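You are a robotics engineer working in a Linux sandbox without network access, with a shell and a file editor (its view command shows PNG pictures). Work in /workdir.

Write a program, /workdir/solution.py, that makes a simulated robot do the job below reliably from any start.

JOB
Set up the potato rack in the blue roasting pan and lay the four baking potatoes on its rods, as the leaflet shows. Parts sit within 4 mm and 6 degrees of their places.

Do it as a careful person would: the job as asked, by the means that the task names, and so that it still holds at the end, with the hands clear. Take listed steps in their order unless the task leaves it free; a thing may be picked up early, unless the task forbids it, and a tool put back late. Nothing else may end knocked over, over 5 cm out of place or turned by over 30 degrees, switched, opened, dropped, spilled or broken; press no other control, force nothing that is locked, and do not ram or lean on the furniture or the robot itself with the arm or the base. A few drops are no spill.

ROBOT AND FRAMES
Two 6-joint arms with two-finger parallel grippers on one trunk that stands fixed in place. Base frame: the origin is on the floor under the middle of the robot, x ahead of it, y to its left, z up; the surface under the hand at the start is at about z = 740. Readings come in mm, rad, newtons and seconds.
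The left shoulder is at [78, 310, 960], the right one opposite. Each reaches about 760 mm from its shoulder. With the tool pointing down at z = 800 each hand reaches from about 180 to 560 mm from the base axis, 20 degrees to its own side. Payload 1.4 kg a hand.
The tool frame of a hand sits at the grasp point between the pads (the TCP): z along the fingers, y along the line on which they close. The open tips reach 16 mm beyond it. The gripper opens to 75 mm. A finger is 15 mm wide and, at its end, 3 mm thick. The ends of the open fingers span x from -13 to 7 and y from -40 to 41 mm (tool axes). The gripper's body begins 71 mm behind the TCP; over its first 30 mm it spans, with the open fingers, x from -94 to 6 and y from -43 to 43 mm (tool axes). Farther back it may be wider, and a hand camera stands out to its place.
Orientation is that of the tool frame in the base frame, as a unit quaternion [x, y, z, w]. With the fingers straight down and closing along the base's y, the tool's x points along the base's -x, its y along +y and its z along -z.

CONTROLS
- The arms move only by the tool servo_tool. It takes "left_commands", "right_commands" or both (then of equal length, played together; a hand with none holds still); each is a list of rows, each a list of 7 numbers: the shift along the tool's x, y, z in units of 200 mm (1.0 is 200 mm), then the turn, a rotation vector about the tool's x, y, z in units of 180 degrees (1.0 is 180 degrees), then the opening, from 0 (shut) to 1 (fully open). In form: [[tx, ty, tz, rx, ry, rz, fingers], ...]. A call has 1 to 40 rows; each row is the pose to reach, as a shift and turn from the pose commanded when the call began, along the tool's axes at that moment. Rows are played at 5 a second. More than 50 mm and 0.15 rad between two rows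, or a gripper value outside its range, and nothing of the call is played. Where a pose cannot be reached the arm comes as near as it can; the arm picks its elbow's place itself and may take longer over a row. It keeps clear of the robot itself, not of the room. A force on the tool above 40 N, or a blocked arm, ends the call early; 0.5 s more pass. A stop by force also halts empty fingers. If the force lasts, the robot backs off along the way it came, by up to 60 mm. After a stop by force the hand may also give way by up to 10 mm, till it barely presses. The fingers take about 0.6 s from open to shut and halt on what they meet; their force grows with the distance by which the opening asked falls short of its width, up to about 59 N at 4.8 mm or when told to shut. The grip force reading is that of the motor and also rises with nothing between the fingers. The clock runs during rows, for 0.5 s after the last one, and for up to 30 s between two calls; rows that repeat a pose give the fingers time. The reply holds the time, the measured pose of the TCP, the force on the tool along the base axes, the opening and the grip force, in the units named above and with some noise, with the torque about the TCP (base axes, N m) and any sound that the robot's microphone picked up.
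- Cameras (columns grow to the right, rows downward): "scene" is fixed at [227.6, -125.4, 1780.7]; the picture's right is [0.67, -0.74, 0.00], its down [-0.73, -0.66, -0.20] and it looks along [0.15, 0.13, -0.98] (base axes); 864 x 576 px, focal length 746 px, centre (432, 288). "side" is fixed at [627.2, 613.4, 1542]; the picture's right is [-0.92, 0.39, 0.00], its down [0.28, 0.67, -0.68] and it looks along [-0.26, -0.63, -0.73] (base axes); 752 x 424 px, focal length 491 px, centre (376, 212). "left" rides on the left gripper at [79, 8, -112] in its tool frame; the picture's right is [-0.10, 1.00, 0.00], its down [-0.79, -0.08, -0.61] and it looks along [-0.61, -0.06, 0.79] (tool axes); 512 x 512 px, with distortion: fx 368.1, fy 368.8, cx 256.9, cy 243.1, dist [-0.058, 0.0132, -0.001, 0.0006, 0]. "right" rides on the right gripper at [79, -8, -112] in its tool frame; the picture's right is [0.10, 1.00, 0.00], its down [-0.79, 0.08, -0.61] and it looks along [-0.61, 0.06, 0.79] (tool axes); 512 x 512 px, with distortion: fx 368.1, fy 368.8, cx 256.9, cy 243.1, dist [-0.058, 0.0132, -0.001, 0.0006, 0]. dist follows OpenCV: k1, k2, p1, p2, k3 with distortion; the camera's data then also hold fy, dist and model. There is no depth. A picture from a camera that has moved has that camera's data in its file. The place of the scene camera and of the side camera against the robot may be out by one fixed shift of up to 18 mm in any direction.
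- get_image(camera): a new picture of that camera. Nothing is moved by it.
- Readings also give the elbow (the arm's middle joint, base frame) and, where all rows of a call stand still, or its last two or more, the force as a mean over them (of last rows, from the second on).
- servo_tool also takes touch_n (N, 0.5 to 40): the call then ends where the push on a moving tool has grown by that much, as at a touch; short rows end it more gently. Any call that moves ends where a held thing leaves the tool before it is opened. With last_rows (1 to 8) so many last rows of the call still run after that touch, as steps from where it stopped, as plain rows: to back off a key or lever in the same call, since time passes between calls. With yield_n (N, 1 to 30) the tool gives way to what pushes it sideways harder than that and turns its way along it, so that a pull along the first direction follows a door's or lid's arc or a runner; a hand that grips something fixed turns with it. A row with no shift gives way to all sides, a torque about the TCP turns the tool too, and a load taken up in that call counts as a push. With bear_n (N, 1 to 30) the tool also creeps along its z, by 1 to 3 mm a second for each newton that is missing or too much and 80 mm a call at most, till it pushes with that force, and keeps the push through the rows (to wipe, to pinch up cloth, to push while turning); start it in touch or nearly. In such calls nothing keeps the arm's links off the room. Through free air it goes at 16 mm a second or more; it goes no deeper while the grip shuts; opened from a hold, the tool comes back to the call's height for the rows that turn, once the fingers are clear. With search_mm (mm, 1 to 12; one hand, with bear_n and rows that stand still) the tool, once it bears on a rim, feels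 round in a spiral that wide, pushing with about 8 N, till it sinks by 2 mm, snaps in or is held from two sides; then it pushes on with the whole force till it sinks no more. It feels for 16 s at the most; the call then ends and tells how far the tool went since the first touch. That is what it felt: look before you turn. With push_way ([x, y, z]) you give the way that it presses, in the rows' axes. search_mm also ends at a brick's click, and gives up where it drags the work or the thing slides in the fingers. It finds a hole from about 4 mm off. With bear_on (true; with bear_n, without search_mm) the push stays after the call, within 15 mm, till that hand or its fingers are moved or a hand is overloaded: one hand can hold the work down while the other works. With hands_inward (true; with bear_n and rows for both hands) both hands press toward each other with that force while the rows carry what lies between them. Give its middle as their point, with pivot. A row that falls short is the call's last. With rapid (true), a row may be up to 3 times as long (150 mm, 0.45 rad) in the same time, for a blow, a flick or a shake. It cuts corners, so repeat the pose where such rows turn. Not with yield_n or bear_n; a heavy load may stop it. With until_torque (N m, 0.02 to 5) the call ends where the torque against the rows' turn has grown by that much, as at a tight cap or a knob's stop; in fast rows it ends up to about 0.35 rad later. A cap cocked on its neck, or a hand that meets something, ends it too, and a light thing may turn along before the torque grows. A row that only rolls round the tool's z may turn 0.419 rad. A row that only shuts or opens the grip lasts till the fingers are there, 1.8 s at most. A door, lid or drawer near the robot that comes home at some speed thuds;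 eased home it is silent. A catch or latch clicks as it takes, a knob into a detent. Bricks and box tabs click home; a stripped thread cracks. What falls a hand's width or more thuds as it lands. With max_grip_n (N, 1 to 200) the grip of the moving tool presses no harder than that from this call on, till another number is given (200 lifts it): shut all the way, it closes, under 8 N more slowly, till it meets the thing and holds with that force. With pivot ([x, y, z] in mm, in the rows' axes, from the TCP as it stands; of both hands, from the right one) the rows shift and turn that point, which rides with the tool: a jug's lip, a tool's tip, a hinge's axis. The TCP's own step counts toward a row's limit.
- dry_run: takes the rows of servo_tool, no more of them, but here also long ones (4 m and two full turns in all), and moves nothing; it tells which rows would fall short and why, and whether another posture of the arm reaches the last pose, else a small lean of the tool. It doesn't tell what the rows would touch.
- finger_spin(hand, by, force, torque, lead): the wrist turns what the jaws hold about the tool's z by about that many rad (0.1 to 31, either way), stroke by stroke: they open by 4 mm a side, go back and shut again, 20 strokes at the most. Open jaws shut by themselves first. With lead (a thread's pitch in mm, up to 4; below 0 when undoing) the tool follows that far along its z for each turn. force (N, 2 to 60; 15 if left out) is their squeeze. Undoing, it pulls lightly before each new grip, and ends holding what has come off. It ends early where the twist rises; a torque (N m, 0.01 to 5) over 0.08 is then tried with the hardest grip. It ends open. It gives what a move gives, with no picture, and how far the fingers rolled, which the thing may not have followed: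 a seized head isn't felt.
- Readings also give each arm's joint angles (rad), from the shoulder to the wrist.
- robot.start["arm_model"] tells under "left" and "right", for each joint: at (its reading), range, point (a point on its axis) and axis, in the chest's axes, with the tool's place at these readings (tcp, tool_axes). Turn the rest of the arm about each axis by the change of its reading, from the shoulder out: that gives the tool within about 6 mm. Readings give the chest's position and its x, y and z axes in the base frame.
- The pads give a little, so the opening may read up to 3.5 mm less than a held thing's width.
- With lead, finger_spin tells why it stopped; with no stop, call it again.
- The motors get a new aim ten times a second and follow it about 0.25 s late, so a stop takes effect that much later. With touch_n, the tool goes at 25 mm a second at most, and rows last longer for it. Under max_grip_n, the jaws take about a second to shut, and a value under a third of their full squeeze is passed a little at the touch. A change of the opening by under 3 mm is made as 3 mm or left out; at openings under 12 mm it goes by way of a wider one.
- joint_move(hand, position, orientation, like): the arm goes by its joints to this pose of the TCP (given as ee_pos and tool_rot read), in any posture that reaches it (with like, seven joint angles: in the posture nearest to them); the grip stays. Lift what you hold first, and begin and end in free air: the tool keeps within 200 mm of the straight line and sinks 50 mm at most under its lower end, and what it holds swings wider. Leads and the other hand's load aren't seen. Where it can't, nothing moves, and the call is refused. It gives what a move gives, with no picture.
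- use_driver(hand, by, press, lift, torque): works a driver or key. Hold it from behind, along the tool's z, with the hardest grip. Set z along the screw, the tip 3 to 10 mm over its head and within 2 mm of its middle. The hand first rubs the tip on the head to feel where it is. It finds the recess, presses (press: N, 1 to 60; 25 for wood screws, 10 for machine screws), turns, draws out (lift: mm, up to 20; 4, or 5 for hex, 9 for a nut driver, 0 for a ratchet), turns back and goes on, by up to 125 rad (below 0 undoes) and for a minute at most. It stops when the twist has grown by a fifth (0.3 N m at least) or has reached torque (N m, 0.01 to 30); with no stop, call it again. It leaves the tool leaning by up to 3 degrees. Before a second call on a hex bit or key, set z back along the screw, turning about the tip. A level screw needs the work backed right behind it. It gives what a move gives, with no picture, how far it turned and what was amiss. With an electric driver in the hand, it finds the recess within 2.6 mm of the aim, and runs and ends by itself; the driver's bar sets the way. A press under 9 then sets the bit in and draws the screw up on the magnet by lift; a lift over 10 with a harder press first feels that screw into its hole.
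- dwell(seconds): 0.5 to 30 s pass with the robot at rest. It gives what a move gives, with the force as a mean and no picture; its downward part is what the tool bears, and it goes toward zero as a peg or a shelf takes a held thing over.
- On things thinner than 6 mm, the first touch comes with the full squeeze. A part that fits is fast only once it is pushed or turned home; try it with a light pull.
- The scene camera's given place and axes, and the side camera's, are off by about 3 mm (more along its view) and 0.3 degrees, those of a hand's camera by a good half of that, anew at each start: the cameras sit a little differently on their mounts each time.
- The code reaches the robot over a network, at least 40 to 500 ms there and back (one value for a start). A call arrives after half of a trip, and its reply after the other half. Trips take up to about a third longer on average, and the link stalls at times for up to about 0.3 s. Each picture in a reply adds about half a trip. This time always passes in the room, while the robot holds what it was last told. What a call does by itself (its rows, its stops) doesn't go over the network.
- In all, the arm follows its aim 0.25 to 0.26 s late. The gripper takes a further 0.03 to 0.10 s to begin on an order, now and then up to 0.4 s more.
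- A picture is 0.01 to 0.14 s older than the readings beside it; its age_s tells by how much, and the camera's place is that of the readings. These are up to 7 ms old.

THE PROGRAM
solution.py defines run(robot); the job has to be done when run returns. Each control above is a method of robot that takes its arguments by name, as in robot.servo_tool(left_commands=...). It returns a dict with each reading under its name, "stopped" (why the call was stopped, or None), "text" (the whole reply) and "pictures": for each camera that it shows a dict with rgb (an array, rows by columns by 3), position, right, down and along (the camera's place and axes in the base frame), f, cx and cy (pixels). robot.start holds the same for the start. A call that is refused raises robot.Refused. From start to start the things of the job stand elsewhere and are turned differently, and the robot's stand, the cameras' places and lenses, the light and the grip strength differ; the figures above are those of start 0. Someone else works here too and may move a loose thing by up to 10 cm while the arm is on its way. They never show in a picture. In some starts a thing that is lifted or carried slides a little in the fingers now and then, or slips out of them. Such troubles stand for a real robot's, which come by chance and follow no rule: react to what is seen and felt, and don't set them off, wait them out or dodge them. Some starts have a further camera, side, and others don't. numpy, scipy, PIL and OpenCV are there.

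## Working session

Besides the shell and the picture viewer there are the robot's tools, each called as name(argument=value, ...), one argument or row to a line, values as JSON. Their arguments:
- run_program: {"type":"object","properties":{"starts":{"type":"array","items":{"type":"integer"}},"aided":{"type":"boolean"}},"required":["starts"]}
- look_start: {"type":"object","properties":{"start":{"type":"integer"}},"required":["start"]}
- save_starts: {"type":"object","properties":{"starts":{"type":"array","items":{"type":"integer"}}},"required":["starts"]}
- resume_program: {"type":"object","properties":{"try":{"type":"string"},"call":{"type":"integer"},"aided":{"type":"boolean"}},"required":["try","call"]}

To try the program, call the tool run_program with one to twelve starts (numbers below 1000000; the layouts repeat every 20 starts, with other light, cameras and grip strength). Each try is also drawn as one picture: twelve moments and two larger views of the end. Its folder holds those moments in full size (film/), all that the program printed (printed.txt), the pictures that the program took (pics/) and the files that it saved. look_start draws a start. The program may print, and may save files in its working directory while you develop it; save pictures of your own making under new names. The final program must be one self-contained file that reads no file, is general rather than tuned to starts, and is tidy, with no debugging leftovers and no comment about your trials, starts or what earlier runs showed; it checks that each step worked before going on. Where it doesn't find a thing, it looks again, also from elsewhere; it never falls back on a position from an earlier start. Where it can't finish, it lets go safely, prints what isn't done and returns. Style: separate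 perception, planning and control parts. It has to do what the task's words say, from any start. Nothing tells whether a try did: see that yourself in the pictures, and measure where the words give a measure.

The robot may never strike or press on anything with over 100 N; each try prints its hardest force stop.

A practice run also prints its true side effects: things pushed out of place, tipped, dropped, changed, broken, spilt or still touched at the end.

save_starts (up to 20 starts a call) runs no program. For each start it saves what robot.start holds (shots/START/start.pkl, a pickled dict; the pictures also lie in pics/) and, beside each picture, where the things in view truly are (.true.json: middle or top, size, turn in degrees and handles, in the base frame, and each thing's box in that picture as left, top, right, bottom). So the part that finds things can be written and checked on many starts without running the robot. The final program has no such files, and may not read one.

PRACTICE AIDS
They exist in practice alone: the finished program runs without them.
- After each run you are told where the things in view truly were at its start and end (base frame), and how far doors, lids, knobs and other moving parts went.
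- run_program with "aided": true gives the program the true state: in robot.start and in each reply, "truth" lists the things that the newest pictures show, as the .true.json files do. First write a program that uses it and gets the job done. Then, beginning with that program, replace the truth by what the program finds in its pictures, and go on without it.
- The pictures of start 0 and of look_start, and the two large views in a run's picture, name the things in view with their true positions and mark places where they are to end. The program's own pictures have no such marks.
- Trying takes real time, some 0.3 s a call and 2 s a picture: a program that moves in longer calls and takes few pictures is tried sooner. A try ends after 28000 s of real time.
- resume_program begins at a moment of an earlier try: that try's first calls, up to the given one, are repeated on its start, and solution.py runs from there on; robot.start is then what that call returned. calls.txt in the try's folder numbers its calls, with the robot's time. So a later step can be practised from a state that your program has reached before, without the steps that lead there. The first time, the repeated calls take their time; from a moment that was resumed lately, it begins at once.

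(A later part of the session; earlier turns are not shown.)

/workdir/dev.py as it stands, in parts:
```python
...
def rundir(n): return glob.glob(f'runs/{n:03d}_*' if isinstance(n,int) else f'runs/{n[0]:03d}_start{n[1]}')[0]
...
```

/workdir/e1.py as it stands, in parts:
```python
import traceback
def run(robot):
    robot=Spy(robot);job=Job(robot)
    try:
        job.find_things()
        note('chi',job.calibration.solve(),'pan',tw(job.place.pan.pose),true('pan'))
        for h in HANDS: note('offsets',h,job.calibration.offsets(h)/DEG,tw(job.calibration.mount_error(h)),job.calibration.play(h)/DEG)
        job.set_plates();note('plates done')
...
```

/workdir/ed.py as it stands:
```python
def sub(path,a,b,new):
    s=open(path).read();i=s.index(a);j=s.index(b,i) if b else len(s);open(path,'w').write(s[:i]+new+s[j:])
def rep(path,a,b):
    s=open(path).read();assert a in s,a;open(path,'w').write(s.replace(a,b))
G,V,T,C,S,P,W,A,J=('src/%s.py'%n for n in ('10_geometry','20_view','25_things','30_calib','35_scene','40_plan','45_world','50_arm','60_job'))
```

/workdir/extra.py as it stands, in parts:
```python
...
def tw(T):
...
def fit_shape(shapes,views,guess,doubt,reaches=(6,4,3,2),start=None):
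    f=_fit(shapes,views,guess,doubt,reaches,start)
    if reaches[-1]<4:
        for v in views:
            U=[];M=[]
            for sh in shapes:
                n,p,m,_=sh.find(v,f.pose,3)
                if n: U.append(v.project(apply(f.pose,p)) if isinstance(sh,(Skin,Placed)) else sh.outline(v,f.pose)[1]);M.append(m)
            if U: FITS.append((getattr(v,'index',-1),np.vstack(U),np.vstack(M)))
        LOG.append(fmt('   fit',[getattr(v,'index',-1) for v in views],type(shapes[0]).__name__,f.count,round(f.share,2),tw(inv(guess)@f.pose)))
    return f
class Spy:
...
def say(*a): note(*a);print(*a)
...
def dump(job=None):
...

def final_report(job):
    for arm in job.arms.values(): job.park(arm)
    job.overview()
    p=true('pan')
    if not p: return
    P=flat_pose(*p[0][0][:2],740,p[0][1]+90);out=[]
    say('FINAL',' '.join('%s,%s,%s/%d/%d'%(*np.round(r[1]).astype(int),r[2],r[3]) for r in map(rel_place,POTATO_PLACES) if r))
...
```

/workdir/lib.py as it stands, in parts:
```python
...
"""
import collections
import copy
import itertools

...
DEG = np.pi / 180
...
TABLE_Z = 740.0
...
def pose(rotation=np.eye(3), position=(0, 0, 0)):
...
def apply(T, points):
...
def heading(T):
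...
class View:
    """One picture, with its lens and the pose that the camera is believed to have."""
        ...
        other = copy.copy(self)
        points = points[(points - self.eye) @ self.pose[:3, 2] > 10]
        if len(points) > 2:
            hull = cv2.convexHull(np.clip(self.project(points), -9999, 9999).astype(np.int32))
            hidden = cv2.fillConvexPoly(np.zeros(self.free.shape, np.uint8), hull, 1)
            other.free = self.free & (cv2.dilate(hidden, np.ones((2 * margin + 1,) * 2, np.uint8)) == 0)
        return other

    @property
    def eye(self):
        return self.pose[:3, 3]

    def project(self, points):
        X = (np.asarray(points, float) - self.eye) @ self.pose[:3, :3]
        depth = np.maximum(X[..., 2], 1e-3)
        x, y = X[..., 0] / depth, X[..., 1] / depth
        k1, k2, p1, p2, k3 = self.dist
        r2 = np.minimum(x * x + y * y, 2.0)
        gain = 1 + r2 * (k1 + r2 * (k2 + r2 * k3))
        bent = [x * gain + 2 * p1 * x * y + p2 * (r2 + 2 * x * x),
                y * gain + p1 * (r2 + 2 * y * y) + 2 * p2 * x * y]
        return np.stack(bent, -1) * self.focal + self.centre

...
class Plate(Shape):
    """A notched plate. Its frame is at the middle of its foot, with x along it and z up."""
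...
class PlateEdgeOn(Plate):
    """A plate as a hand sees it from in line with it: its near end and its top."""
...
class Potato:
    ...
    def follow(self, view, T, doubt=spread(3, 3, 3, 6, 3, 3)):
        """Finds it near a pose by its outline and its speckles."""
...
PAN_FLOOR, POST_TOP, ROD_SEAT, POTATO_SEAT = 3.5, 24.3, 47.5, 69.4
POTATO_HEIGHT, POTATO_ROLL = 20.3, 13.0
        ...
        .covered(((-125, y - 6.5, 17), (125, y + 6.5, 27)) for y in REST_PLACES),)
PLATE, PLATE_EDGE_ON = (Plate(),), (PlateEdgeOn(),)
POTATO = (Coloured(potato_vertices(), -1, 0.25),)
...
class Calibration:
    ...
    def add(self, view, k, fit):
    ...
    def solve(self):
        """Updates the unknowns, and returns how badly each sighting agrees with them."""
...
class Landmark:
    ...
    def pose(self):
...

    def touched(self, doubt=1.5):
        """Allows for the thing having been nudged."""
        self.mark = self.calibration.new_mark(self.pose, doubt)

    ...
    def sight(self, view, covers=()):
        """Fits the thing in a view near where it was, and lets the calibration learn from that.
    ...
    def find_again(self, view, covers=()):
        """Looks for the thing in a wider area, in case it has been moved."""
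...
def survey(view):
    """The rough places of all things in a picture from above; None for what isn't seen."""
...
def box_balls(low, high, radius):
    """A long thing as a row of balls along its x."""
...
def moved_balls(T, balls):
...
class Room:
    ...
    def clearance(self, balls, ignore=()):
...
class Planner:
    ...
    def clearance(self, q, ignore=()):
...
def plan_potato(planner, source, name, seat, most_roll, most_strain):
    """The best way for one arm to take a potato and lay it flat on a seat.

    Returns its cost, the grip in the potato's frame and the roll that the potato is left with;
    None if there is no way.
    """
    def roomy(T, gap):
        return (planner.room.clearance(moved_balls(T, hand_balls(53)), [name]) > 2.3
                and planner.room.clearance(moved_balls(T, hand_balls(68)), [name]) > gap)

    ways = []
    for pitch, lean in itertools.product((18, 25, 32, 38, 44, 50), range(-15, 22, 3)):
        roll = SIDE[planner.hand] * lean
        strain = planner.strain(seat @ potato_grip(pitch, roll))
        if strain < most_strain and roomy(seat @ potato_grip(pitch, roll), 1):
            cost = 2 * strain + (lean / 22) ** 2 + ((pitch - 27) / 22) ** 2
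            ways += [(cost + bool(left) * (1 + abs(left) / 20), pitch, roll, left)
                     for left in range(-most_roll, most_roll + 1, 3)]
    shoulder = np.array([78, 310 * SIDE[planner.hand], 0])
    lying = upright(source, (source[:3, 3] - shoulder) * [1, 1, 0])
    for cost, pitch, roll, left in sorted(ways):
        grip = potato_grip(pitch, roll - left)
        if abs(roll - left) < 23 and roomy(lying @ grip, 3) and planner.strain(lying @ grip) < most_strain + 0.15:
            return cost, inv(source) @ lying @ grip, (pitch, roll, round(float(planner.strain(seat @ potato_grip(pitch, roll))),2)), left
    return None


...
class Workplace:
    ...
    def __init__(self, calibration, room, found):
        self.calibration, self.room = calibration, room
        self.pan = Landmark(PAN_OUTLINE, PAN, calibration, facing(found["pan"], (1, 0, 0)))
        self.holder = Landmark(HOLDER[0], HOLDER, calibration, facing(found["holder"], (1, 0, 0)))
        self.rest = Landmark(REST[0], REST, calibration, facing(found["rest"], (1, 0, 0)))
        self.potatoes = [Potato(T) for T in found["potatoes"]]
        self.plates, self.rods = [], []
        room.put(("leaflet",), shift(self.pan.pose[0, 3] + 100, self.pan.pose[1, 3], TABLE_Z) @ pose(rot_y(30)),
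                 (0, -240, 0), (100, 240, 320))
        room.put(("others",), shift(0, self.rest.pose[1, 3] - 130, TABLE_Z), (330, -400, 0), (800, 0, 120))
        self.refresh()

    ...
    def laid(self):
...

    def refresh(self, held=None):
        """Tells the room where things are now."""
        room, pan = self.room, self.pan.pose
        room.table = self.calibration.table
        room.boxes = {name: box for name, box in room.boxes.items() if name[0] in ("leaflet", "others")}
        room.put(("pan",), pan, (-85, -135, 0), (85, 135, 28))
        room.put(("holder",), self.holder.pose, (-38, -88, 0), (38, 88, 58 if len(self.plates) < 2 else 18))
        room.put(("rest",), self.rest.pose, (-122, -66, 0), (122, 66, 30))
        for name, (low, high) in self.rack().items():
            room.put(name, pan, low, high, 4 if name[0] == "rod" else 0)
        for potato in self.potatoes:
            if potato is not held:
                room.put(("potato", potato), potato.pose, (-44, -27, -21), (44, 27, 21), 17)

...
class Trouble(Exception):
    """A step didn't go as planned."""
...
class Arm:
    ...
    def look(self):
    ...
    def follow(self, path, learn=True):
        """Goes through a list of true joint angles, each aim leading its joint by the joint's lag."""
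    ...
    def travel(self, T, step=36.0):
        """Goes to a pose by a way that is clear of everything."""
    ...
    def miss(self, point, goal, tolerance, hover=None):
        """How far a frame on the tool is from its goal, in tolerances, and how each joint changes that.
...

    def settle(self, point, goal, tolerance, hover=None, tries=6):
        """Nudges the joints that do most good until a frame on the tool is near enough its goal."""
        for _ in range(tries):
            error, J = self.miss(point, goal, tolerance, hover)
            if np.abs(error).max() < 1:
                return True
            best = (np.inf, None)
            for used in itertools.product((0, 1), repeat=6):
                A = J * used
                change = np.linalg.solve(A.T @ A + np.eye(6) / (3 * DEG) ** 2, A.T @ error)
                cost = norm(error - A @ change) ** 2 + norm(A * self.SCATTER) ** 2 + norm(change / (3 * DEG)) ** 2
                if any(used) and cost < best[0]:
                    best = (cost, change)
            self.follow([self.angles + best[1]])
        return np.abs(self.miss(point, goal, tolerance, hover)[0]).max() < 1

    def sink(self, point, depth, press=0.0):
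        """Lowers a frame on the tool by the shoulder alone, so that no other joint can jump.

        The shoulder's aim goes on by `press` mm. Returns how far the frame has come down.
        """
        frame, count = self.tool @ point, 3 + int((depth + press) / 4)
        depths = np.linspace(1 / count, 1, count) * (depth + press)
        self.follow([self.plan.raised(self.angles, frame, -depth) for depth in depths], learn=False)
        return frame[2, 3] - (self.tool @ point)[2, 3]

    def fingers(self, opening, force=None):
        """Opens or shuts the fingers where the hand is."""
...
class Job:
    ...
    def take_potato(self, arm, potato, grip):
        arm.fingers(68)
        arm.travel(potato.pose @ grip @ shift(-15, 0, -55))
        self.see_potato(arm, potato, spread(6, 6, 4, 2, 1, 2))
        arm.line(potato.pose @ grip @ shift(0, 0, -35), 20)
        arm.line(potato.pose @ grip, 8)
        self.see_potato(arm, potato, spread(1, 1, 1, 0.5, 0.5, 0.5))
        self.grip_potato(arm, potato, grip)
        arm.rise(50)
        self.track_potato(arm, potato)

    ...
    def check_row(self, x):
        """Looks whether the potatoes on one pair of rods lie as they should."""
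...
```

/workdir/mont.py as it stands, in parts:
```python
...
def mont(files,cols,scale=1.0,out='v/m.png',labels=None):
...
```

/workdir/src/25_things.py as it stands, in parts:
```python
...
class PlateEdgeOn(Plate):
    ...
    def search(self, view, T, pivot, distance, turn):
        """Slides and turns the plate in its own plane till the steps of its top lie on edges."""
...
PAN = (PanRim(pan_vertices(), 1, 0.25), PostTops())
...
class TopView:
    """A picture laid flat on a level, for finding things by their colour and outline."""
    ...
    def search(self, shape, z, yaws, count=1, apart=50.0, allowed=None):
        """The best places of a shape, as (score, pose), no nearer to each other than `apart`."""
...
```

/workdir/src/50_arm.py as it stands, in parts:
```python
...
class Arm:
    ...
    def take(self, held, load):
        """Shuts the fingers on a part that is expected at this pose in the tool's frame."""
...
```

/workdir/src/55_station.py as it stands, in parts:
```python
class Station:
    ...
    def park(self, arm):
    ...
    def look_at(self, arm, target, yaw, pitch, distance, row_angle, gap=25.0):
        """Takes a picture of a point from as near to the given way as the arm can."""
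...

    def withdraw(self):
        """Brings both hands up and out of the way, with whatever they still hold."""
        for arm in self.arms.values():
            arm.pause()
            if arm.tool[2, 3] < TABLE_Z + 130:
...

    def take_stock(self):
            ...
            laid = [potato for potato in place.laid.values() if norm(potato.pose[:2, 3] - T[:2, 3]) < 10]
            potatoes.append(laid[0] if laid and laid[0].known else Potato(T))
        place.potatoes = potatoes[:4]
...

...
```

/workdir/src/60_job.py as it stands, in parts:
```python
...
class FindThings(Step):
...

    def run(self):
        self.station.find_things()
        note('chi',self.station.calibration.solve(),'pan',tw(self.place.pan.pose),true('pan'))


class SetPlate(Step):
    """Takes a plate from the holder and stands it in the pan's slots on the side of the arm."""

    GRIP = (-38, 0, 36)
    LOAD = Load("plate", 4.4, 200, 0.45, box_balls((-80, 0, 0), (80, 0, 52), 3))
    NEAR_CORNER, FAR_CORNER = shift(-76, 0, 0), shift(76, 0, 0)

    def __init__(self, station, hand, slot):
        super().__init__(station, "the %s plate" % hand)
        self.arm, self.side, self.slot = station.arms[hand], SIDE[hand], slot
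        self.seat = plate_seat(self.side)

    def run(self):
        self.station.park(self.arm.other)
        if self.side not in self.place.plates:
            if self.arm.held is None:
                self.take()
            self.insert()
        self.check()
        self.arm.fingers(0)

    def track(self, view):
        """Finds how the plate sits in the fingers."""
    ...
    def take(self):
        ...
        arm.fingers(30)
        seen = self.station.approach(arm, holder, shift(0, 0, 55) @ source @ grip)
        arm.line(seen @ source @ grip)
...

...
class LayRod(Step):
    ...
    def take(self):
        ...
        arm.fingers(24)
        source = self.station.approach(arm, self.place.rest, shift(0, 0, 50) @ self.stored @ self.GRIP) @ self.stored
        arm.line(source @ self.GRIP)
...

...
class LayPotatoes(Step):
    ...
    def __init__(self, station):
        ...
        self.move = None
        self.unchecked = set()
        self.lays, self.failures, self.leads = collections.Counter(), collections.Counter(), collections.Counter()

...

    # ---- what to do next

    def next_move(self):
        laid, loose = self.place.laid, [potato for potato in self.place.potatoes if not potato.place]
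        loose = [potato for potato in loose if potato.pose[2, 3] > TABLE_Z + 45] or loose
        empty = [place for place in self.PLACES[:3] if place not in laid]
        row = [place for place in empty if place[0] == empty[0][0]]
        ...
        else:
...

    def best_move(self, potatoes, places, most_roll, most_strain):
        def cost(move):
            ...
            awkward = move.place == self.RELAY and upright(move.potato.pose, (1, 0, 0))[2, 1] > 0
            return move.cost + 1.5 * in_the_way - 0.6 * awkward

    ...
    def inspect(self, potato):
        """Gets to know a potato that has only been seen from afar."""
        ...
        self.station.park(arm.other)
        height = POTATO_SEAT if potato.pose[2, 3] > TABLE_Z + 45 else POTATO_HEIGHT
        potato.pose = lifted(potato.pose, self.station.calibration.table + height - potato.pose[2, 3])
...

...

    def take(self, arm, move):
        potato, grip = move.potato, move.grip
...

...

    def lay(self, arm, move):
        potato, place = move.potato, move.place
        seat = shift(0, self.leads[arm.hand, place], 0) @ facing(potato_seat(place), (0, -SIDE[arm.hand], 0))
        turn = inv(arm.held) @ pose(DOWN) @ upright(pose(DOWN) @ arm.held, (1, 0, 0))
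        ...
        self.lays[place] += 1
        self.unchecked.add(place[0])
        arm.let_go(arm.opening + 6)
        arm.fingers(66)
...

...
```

```bash
cd /workdir && python3 - <<'EOF'
from ed import *
ST='src/55_station.py'
rep(G,'import collections\n','import collections\nimport contextlib\n')
rep(T,'PLATE, PLATE_EDGE_ON = (Plate(),), (PlateEdgeOn(),)','PLATE_EDGE_ON = PlateEdgeOn()')
rep(W,"        self.plates, self.rods = [], []\n","        self.plates, self.rods, self.in_hand = [], [], None\n")
rep(W,"def refresh(self, held=None):","def refresh(self):")
rep(W,"if potato is not held:","if potato is not self.in_hand:")
rep(S,'''    def touched(self''','''    @property
    def vague(self):
        """Whether it is known only from afar."""
        return np.trace(self.calibration.covariance[self.mark:self.mark + 2, self.mark:self.mark + 2]) > 100

    def touched(self''')
rep(P,'''    ways = []
''','''    body = moved_balls(seat, box_balls((-44, 0, -24), (44, 0, 24), 24))
    if planner.room.clearance(body, [("potato", potato), "rod", "plate", "pan"]) < 0:
        return None
    ways = []
''')
sub(A,'    def settle','    def sink','''    def settle(self, point, goal, tolerance, hover=None):
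        """Nudges the joints that do most good until a frame on the tool is near enough its goal.

        Returns whether it was near enough already.
        """
        for nudges in range(6):
            error, J = self.miss(point, goal, tolerance, hover)
            if np.abs(error).max() < (1.0 if nudges else 1.25):
                return not nudges
            best = (np.inf, None)
            for used in itertools.product((0, 1), repeat=6):
                A = J * used
                change = np.linalg.solve(A.T @ A + np.eye(6) / (3 * DEG) ** 2, A.T @ error)
                cost = norm(error - A @ change) ** 2 + norm(A * self.SCATTER) ** 2 + norm(change / (3 * DEG)) ** 2
                if any(used) and cost < best[0]:
                    best = (cost, change)
            self.follow([self.angles + best[1]])
        return False

''')
rep(ST,'''    def withdraw(self):''','''    def approach(self, arm, name, T):
        """Brings the tool to a pose in a landmark's frame, and returns the landmark's pose as seen from there."""
        landmark = getattr(self.place, name)
        if landmark.vague:
            view = self.look_at(arm, landmark.pose[:3, 3], heading(landmark.pose), 5, 340, 9)
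            if landmark.sight(view) is None and landmark.find_again(view) is None:
                raise Trouble("the %s isn't to be seen" % name)
            self.place.refresh()
        arm.travel(landmark.pose @ T)
        seen = landmark.sight(arm.look())
        if seen is None:
            raise Trouble("the %s isn't where it was" % name)
        return seen

    def withdraw(self):''')
rep(ST,"laid[0] if laid and laid[0].known else","laid[0] if laid else")
rep(J,'self.station.approach(arm, holder, ','self.station.approach(arm, "holder", ')
rep(J,'self.station.approach(arm, self.place.rest, ','self.station.approach(arm, "rest", ')
sub(J,'        self.unchecked = set()','        self.lays, self','')
sub(J,'''    def run(self):
        if self.move is not None:''','    # ---- what to do next','''    def run(self):
        if self.move is not None:
            self.failures[self.move.hand, self.move.place, self.move.pitch] += 1
        if self.place.in_hand is not None:
            self.lay(self.move)
        for potato in self.place.potatoes:
            if not potato.known:
                self.inspect(potato)
        while True:
            for x in sorted({place[0] for place in self.place.laid}):
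                self.check_row(x)
            if self.next_move() is None:
                break
            for move in iter(self.next_move, None):
                note('MOVE',move.hand,self.place.potatoes.index(move.potato),move.place,'pitch',move.pitch,'roll',move.roll,'cost',round(move.cost,1))
                self.move = move
                self.take(move)
                self.lay(move)
                self.check_row(move.place[0])
                lies_at = apply(inv(self.place.pan.pose), move.potato.pose[:3, 3])
                self.leads[move.hand, move.place] -= (lies_at[1] - move.place[1]) / 2
        missing = sum(place not in self.place.laid for place in self.PLACES)
        askew = sum(not potato.fits for potato in self.place.laid.values())
        if missing or askew:
            raise Trouble("%d not on the rods, %d lying askew" % (missing, askew))

''')
rep(J,"        loose = [potato for potato in loose if potato.pose[2, 3] > TABLE_Z + 45] or loose\n","")
rep(J,"return move.cost + 1.5 * in_the_way - 0.6 * awkward","return move.cost + 1.5 * in_the_way - 0.6 * awkward - 2 * move.potato.on_rack")
rep(J,"height = POTATO_SEAT if potato.pose[2, 3] > TABLE_Z + 45 else POTATO_HEIGHT","height = POTATO_SEAT if potato.on_rack else POTATO_HEIGHT")
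rep(T,'''    @property
    def vertices(self):
        return apply(self.pose''','''    @property
    def on_rack(self):
        return self.pose[2, 3] > TABLE_Z + 45

    @property
    def vertices(self):
        return apply(self.pose''')
sub(J,'''    def take(self, arm, move):''','        arm.fingers(68)','''    def take(self, move):
        arm, potato, grip = self.station.arms[move.hand], move.potato, move.grip
        self.station.park(arm.other)
''')
rep(J,'''    def lay(self, arm, move):
        potato, place = move.potato, move.place
''','''    def lay(self, move):
        arm, potato, place = self.station.arms[move.hand], move.potato, move.place
''')
rep(J,"        self.unchecked.add(place[0])\n","")
rep('dbg.py',"def final_report(job):\n    for arm in job.arms.values(): job.park(arm)\n","def final_report(job):\n")
rep('dbg.py',"isinstance(sh,(Skin,Placed))","isinstance(sh,(Skin,Placed,Masked))")
open('e1.py','w').write('''import traceback
_run=run
def run(robot):
    try: final_report(_run(Spy(robot)))
    except Exception: say(traceback.format_exc())
    finally: dump()
''')
EOF
cat dbg.py e1.py > extra.py; ./build.sh extra.py; python3 -m pyflakes solution.py 2>&1 | head; grep -n "^from lib\|^import" dev.py; cat >> lib.py <<'EOF'
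def note(*a): pass
EOF
cat > s8.py <<'EOF'
from dev import *
import time
for i in range(0,20,3):
    st=pickle.load(open(f'shots/{i}/start.pkl','rb'));t=time.time();f=survey(View('scene',st['pictures']['scene']))
    print(i,{k:(None if v is None else tw(v)[[0,1,5]].round()) for k,v in f.items() if k!='potatoes'},len(f['potatoes']),round(time.time()-t,1))
for rs in ((22,23),(22,26),(22,32),(22,34)):
    fs=sorted(glob.glob(rundir(rs)+'/pics/*scene.png'));import json
    j=json.load(open(fs[-1][:-3]+'json'));j['rgb']=cv2.imread(fs[-1])[:,:,::-1]
    f=survey(View('scene',j));print(rs,{k:(None if v is None else tw(v)[[0,1,5]].round()) for k,v in f.items() if k!='potatoes'},[tw(T)[[0,1,2,5]].round() for T in f['potatoes']])
EOF
python3 s8.py
```

```text
python3.13: No module named pyflakes
1:from lib import *
2:import pickle
36:import json
38:import glob
0 {'pan': None, 'rest': None, 'holder': array([385., -24., -13.])} 4 1.3
3 {'pan': array([537.,  -8.,  -0.]), 'rest': array([ 448., -278.,   -8.]), 'holder': array([360., -23.,  -6.])} 4 1.6
6 {'pan': array([517., -22.,   2.]), 'rest': array([ 495., -269.,    2.]), 'holder': array([345., -34.,  -2.])} 4 1.4
9 {'pan': array([584.,  48.,  -0.]), 'rest': array([ 506., -224.,   11.]), 'holder': array([422., -17., -12.])} 4 1.5
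12 {'pan': array([588., -55.,   1.]), 'rest': array([ 540., -328.,  -18.]), 'holder': array([435., -92.,  -6.])} 4 1.4
15 {'pan': array([524., -19.,   1.]), 'rest': array([ 474., -251.,    2.]), 'holder': array([356., -55., -12.])} 3 1.4
18 {'pan': array([580., -11.,   0.]), 'rest': array([ 475., -238.,    1.]), 'holder': array([405., -51.,  -5.])} 4 1.5
(22, 23) {'pan': array([536.,  11.,   0.]), 'rest': array([ 448., -262.,   -8.]), 'holder': array([352.,  -6.,  -6.])} [array([500.,  65., 809., -90.]), array([500., -42., 809., -90.]), array([575.,  60., 809., -90.]), array([578., -40., 809., -90.])]
(22, 26) {'pan': None, 'rest': array([ 496., -254.,    2.]), 'holder': array([349., -20.,  -2.])} [array([495.,  35., 760., -90.]), array([578.,  30., 760., -90.]), array([498., -80., 760., -90.]), array([580., -80., 760., -90.])]
(22, 32) {'pan': None, 'rest': array([ 513., -338.,  -18.]), 'holder': array([ 410., -101.,   -7.])} [array([602., 225., 760.,  10.]), array([478., 235., 760., -10.]), array([602., 148., 760.,   0.])]
(22, 34) {'pan': None, 'rest': array([ 524., -336.,   19.]), 'holder': array([429., -22.,  13.])} []
```

```bash
cd /workdir && cat > s9.py <<'EOF'
from dev import *
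import json
ims=[]
for d in sorted(glob.glob('runs/02[12]*')):
    fs=sorted(glob.glob(d+'/pics/*scene.png'))
    for f in fs[:1]+fs[-1:]:
        j=json.load(open(f[:-3]+'json'));j['rgb']=cv2.imread(f)[:,:,::-1];v=View('scene',j)
        top=TopView(v,(200,-640),(800,580),TABLE_Z+18)
        print(d[5:],[(round(float(s),2),tw(T)[[0,1,5]].round()) for s,T in top.search(PAN[0],TABLE_Z,range(-90,90,3),2,200)],end=' | ')
    print()
    if d[-2:] in ('26','23'): ims.append(j['rgb'][:,:,::-1])
mont(ims,2,0.9,'v/a.png',[23,26])
EOF
python3 s9.py
```

```text
021_start10 [(0.77, array([ 578., -108.,    0.])), (0.2, array([ 782., -155.,   -3.]))] | 021_start10 [(0.76, array([ 578., -108.,    0.])), (0.2, array([ 782., -155.,   -3.]))] | 
021_start2 [(0.81, array([570., -22.,   0.])), (0.16, array([775.,  25., -90.]))] | 021_start2 [(0.86, array([570., -22.,   0.])), (0.16, array([775.,  25., -90.]))] | 
021_start24 [(0.75, array([565., -55.,  -3.])), (0.13, array([ 660., -280.,    0.]))] | 021_start24 [(0.76, array([565., -55.,  -3.])), (0.14, array([ 768., -158.,  -21.]))] | 
021_start36 [(0.45, array([535.,   8.,   0.])), (0.2, array([ 622., -212.,    0.]))] | 021_start36 [(0.7, array([535.,   8.,   0.])), (0.18, array([752., -85.,  -3.]))] | 
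021_start5 [(0.77, array([595., -45.,   0.])), (0.17, array([ 798., -112.,   -3.]))] | 021_start5 [(0.77, array([595., -45.,   0.])), (0.17, array([ 798., -112.,   -3.]))] | 
021_start9 [(0.68, array([590.,  48.,   0.])), (0.23, array([795., -15.,  -3.]))] | 021_start9 [(0.69, array([590.,  48.,   0.])), (0.23, array([795., -15.,  -3.]))] | 
022_start21 [(0.91, array([592.,  -5.,   0.])), (0.15, array([590., 205., -90.]))] | 022_start21 [(0.68, array([592.,  -5.,   0.])), (0.15, array([392., -30., -87.]))] | 
022_start23 [(0.87, array([538.,  10.,   0.])), (0.15, array([ 612., -488.,  -33.]))] | 022_start23 [(0.82, array([538.,  10.,   0.])), (0.19, array([692., 148.,  -3.]))] | 
022_start25 [(0.68, array([588., -38.,   0.])), (0.17, array([ 698., -230.,    0.]))] | 022_start25 [(0.87, array([588., -38.,   0.])), (0.16, array([ 798., -102.,   -6.]))] | 
022_start26 [(0.76, array([518.,  -8.,   3.])), (0.14, array([ 610., -200.,    0.]))] | 022_start26 [(0.49, array([518.,  -8.,   3.])), (0.17, array([ 608., -198.,   -3.]))] | 
022_start27 [(0.68, array([ 580., -125.,   -3.])), (0.15, array([555., 532., -60.]))] | 022_start27 [(0.32, array([ 578., -130.,   -3.])), (0.18, array([ 668., -320.,    0.]))] | 
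022_start32 [(0.82, array([568., -68.,   0.])), (0.17, array([775., -90.,  -6.]))] | 022_start32 [(0.5, array([565., -68.,   0.])), (0.16, array([778., -92.,  -9.]))] | 
022_start33 [(0.76, array([540., -80.,   0.])), (0.18, array([ 668., -275.,    0.]))] | 022_start33 [(0.52, array([535., -80.,   0.])), (0.13, array([ 348., -620.,   87.]))] | 
022_start34 [(0.71, array([595., -55.,   0.])), (0.15, array([ 798., -145.,   -9.]))] | 022_start34 [(0.44, array([590., -52.,   0.])), (0.15, array([ 670., -265.,    0.]))] | 
```

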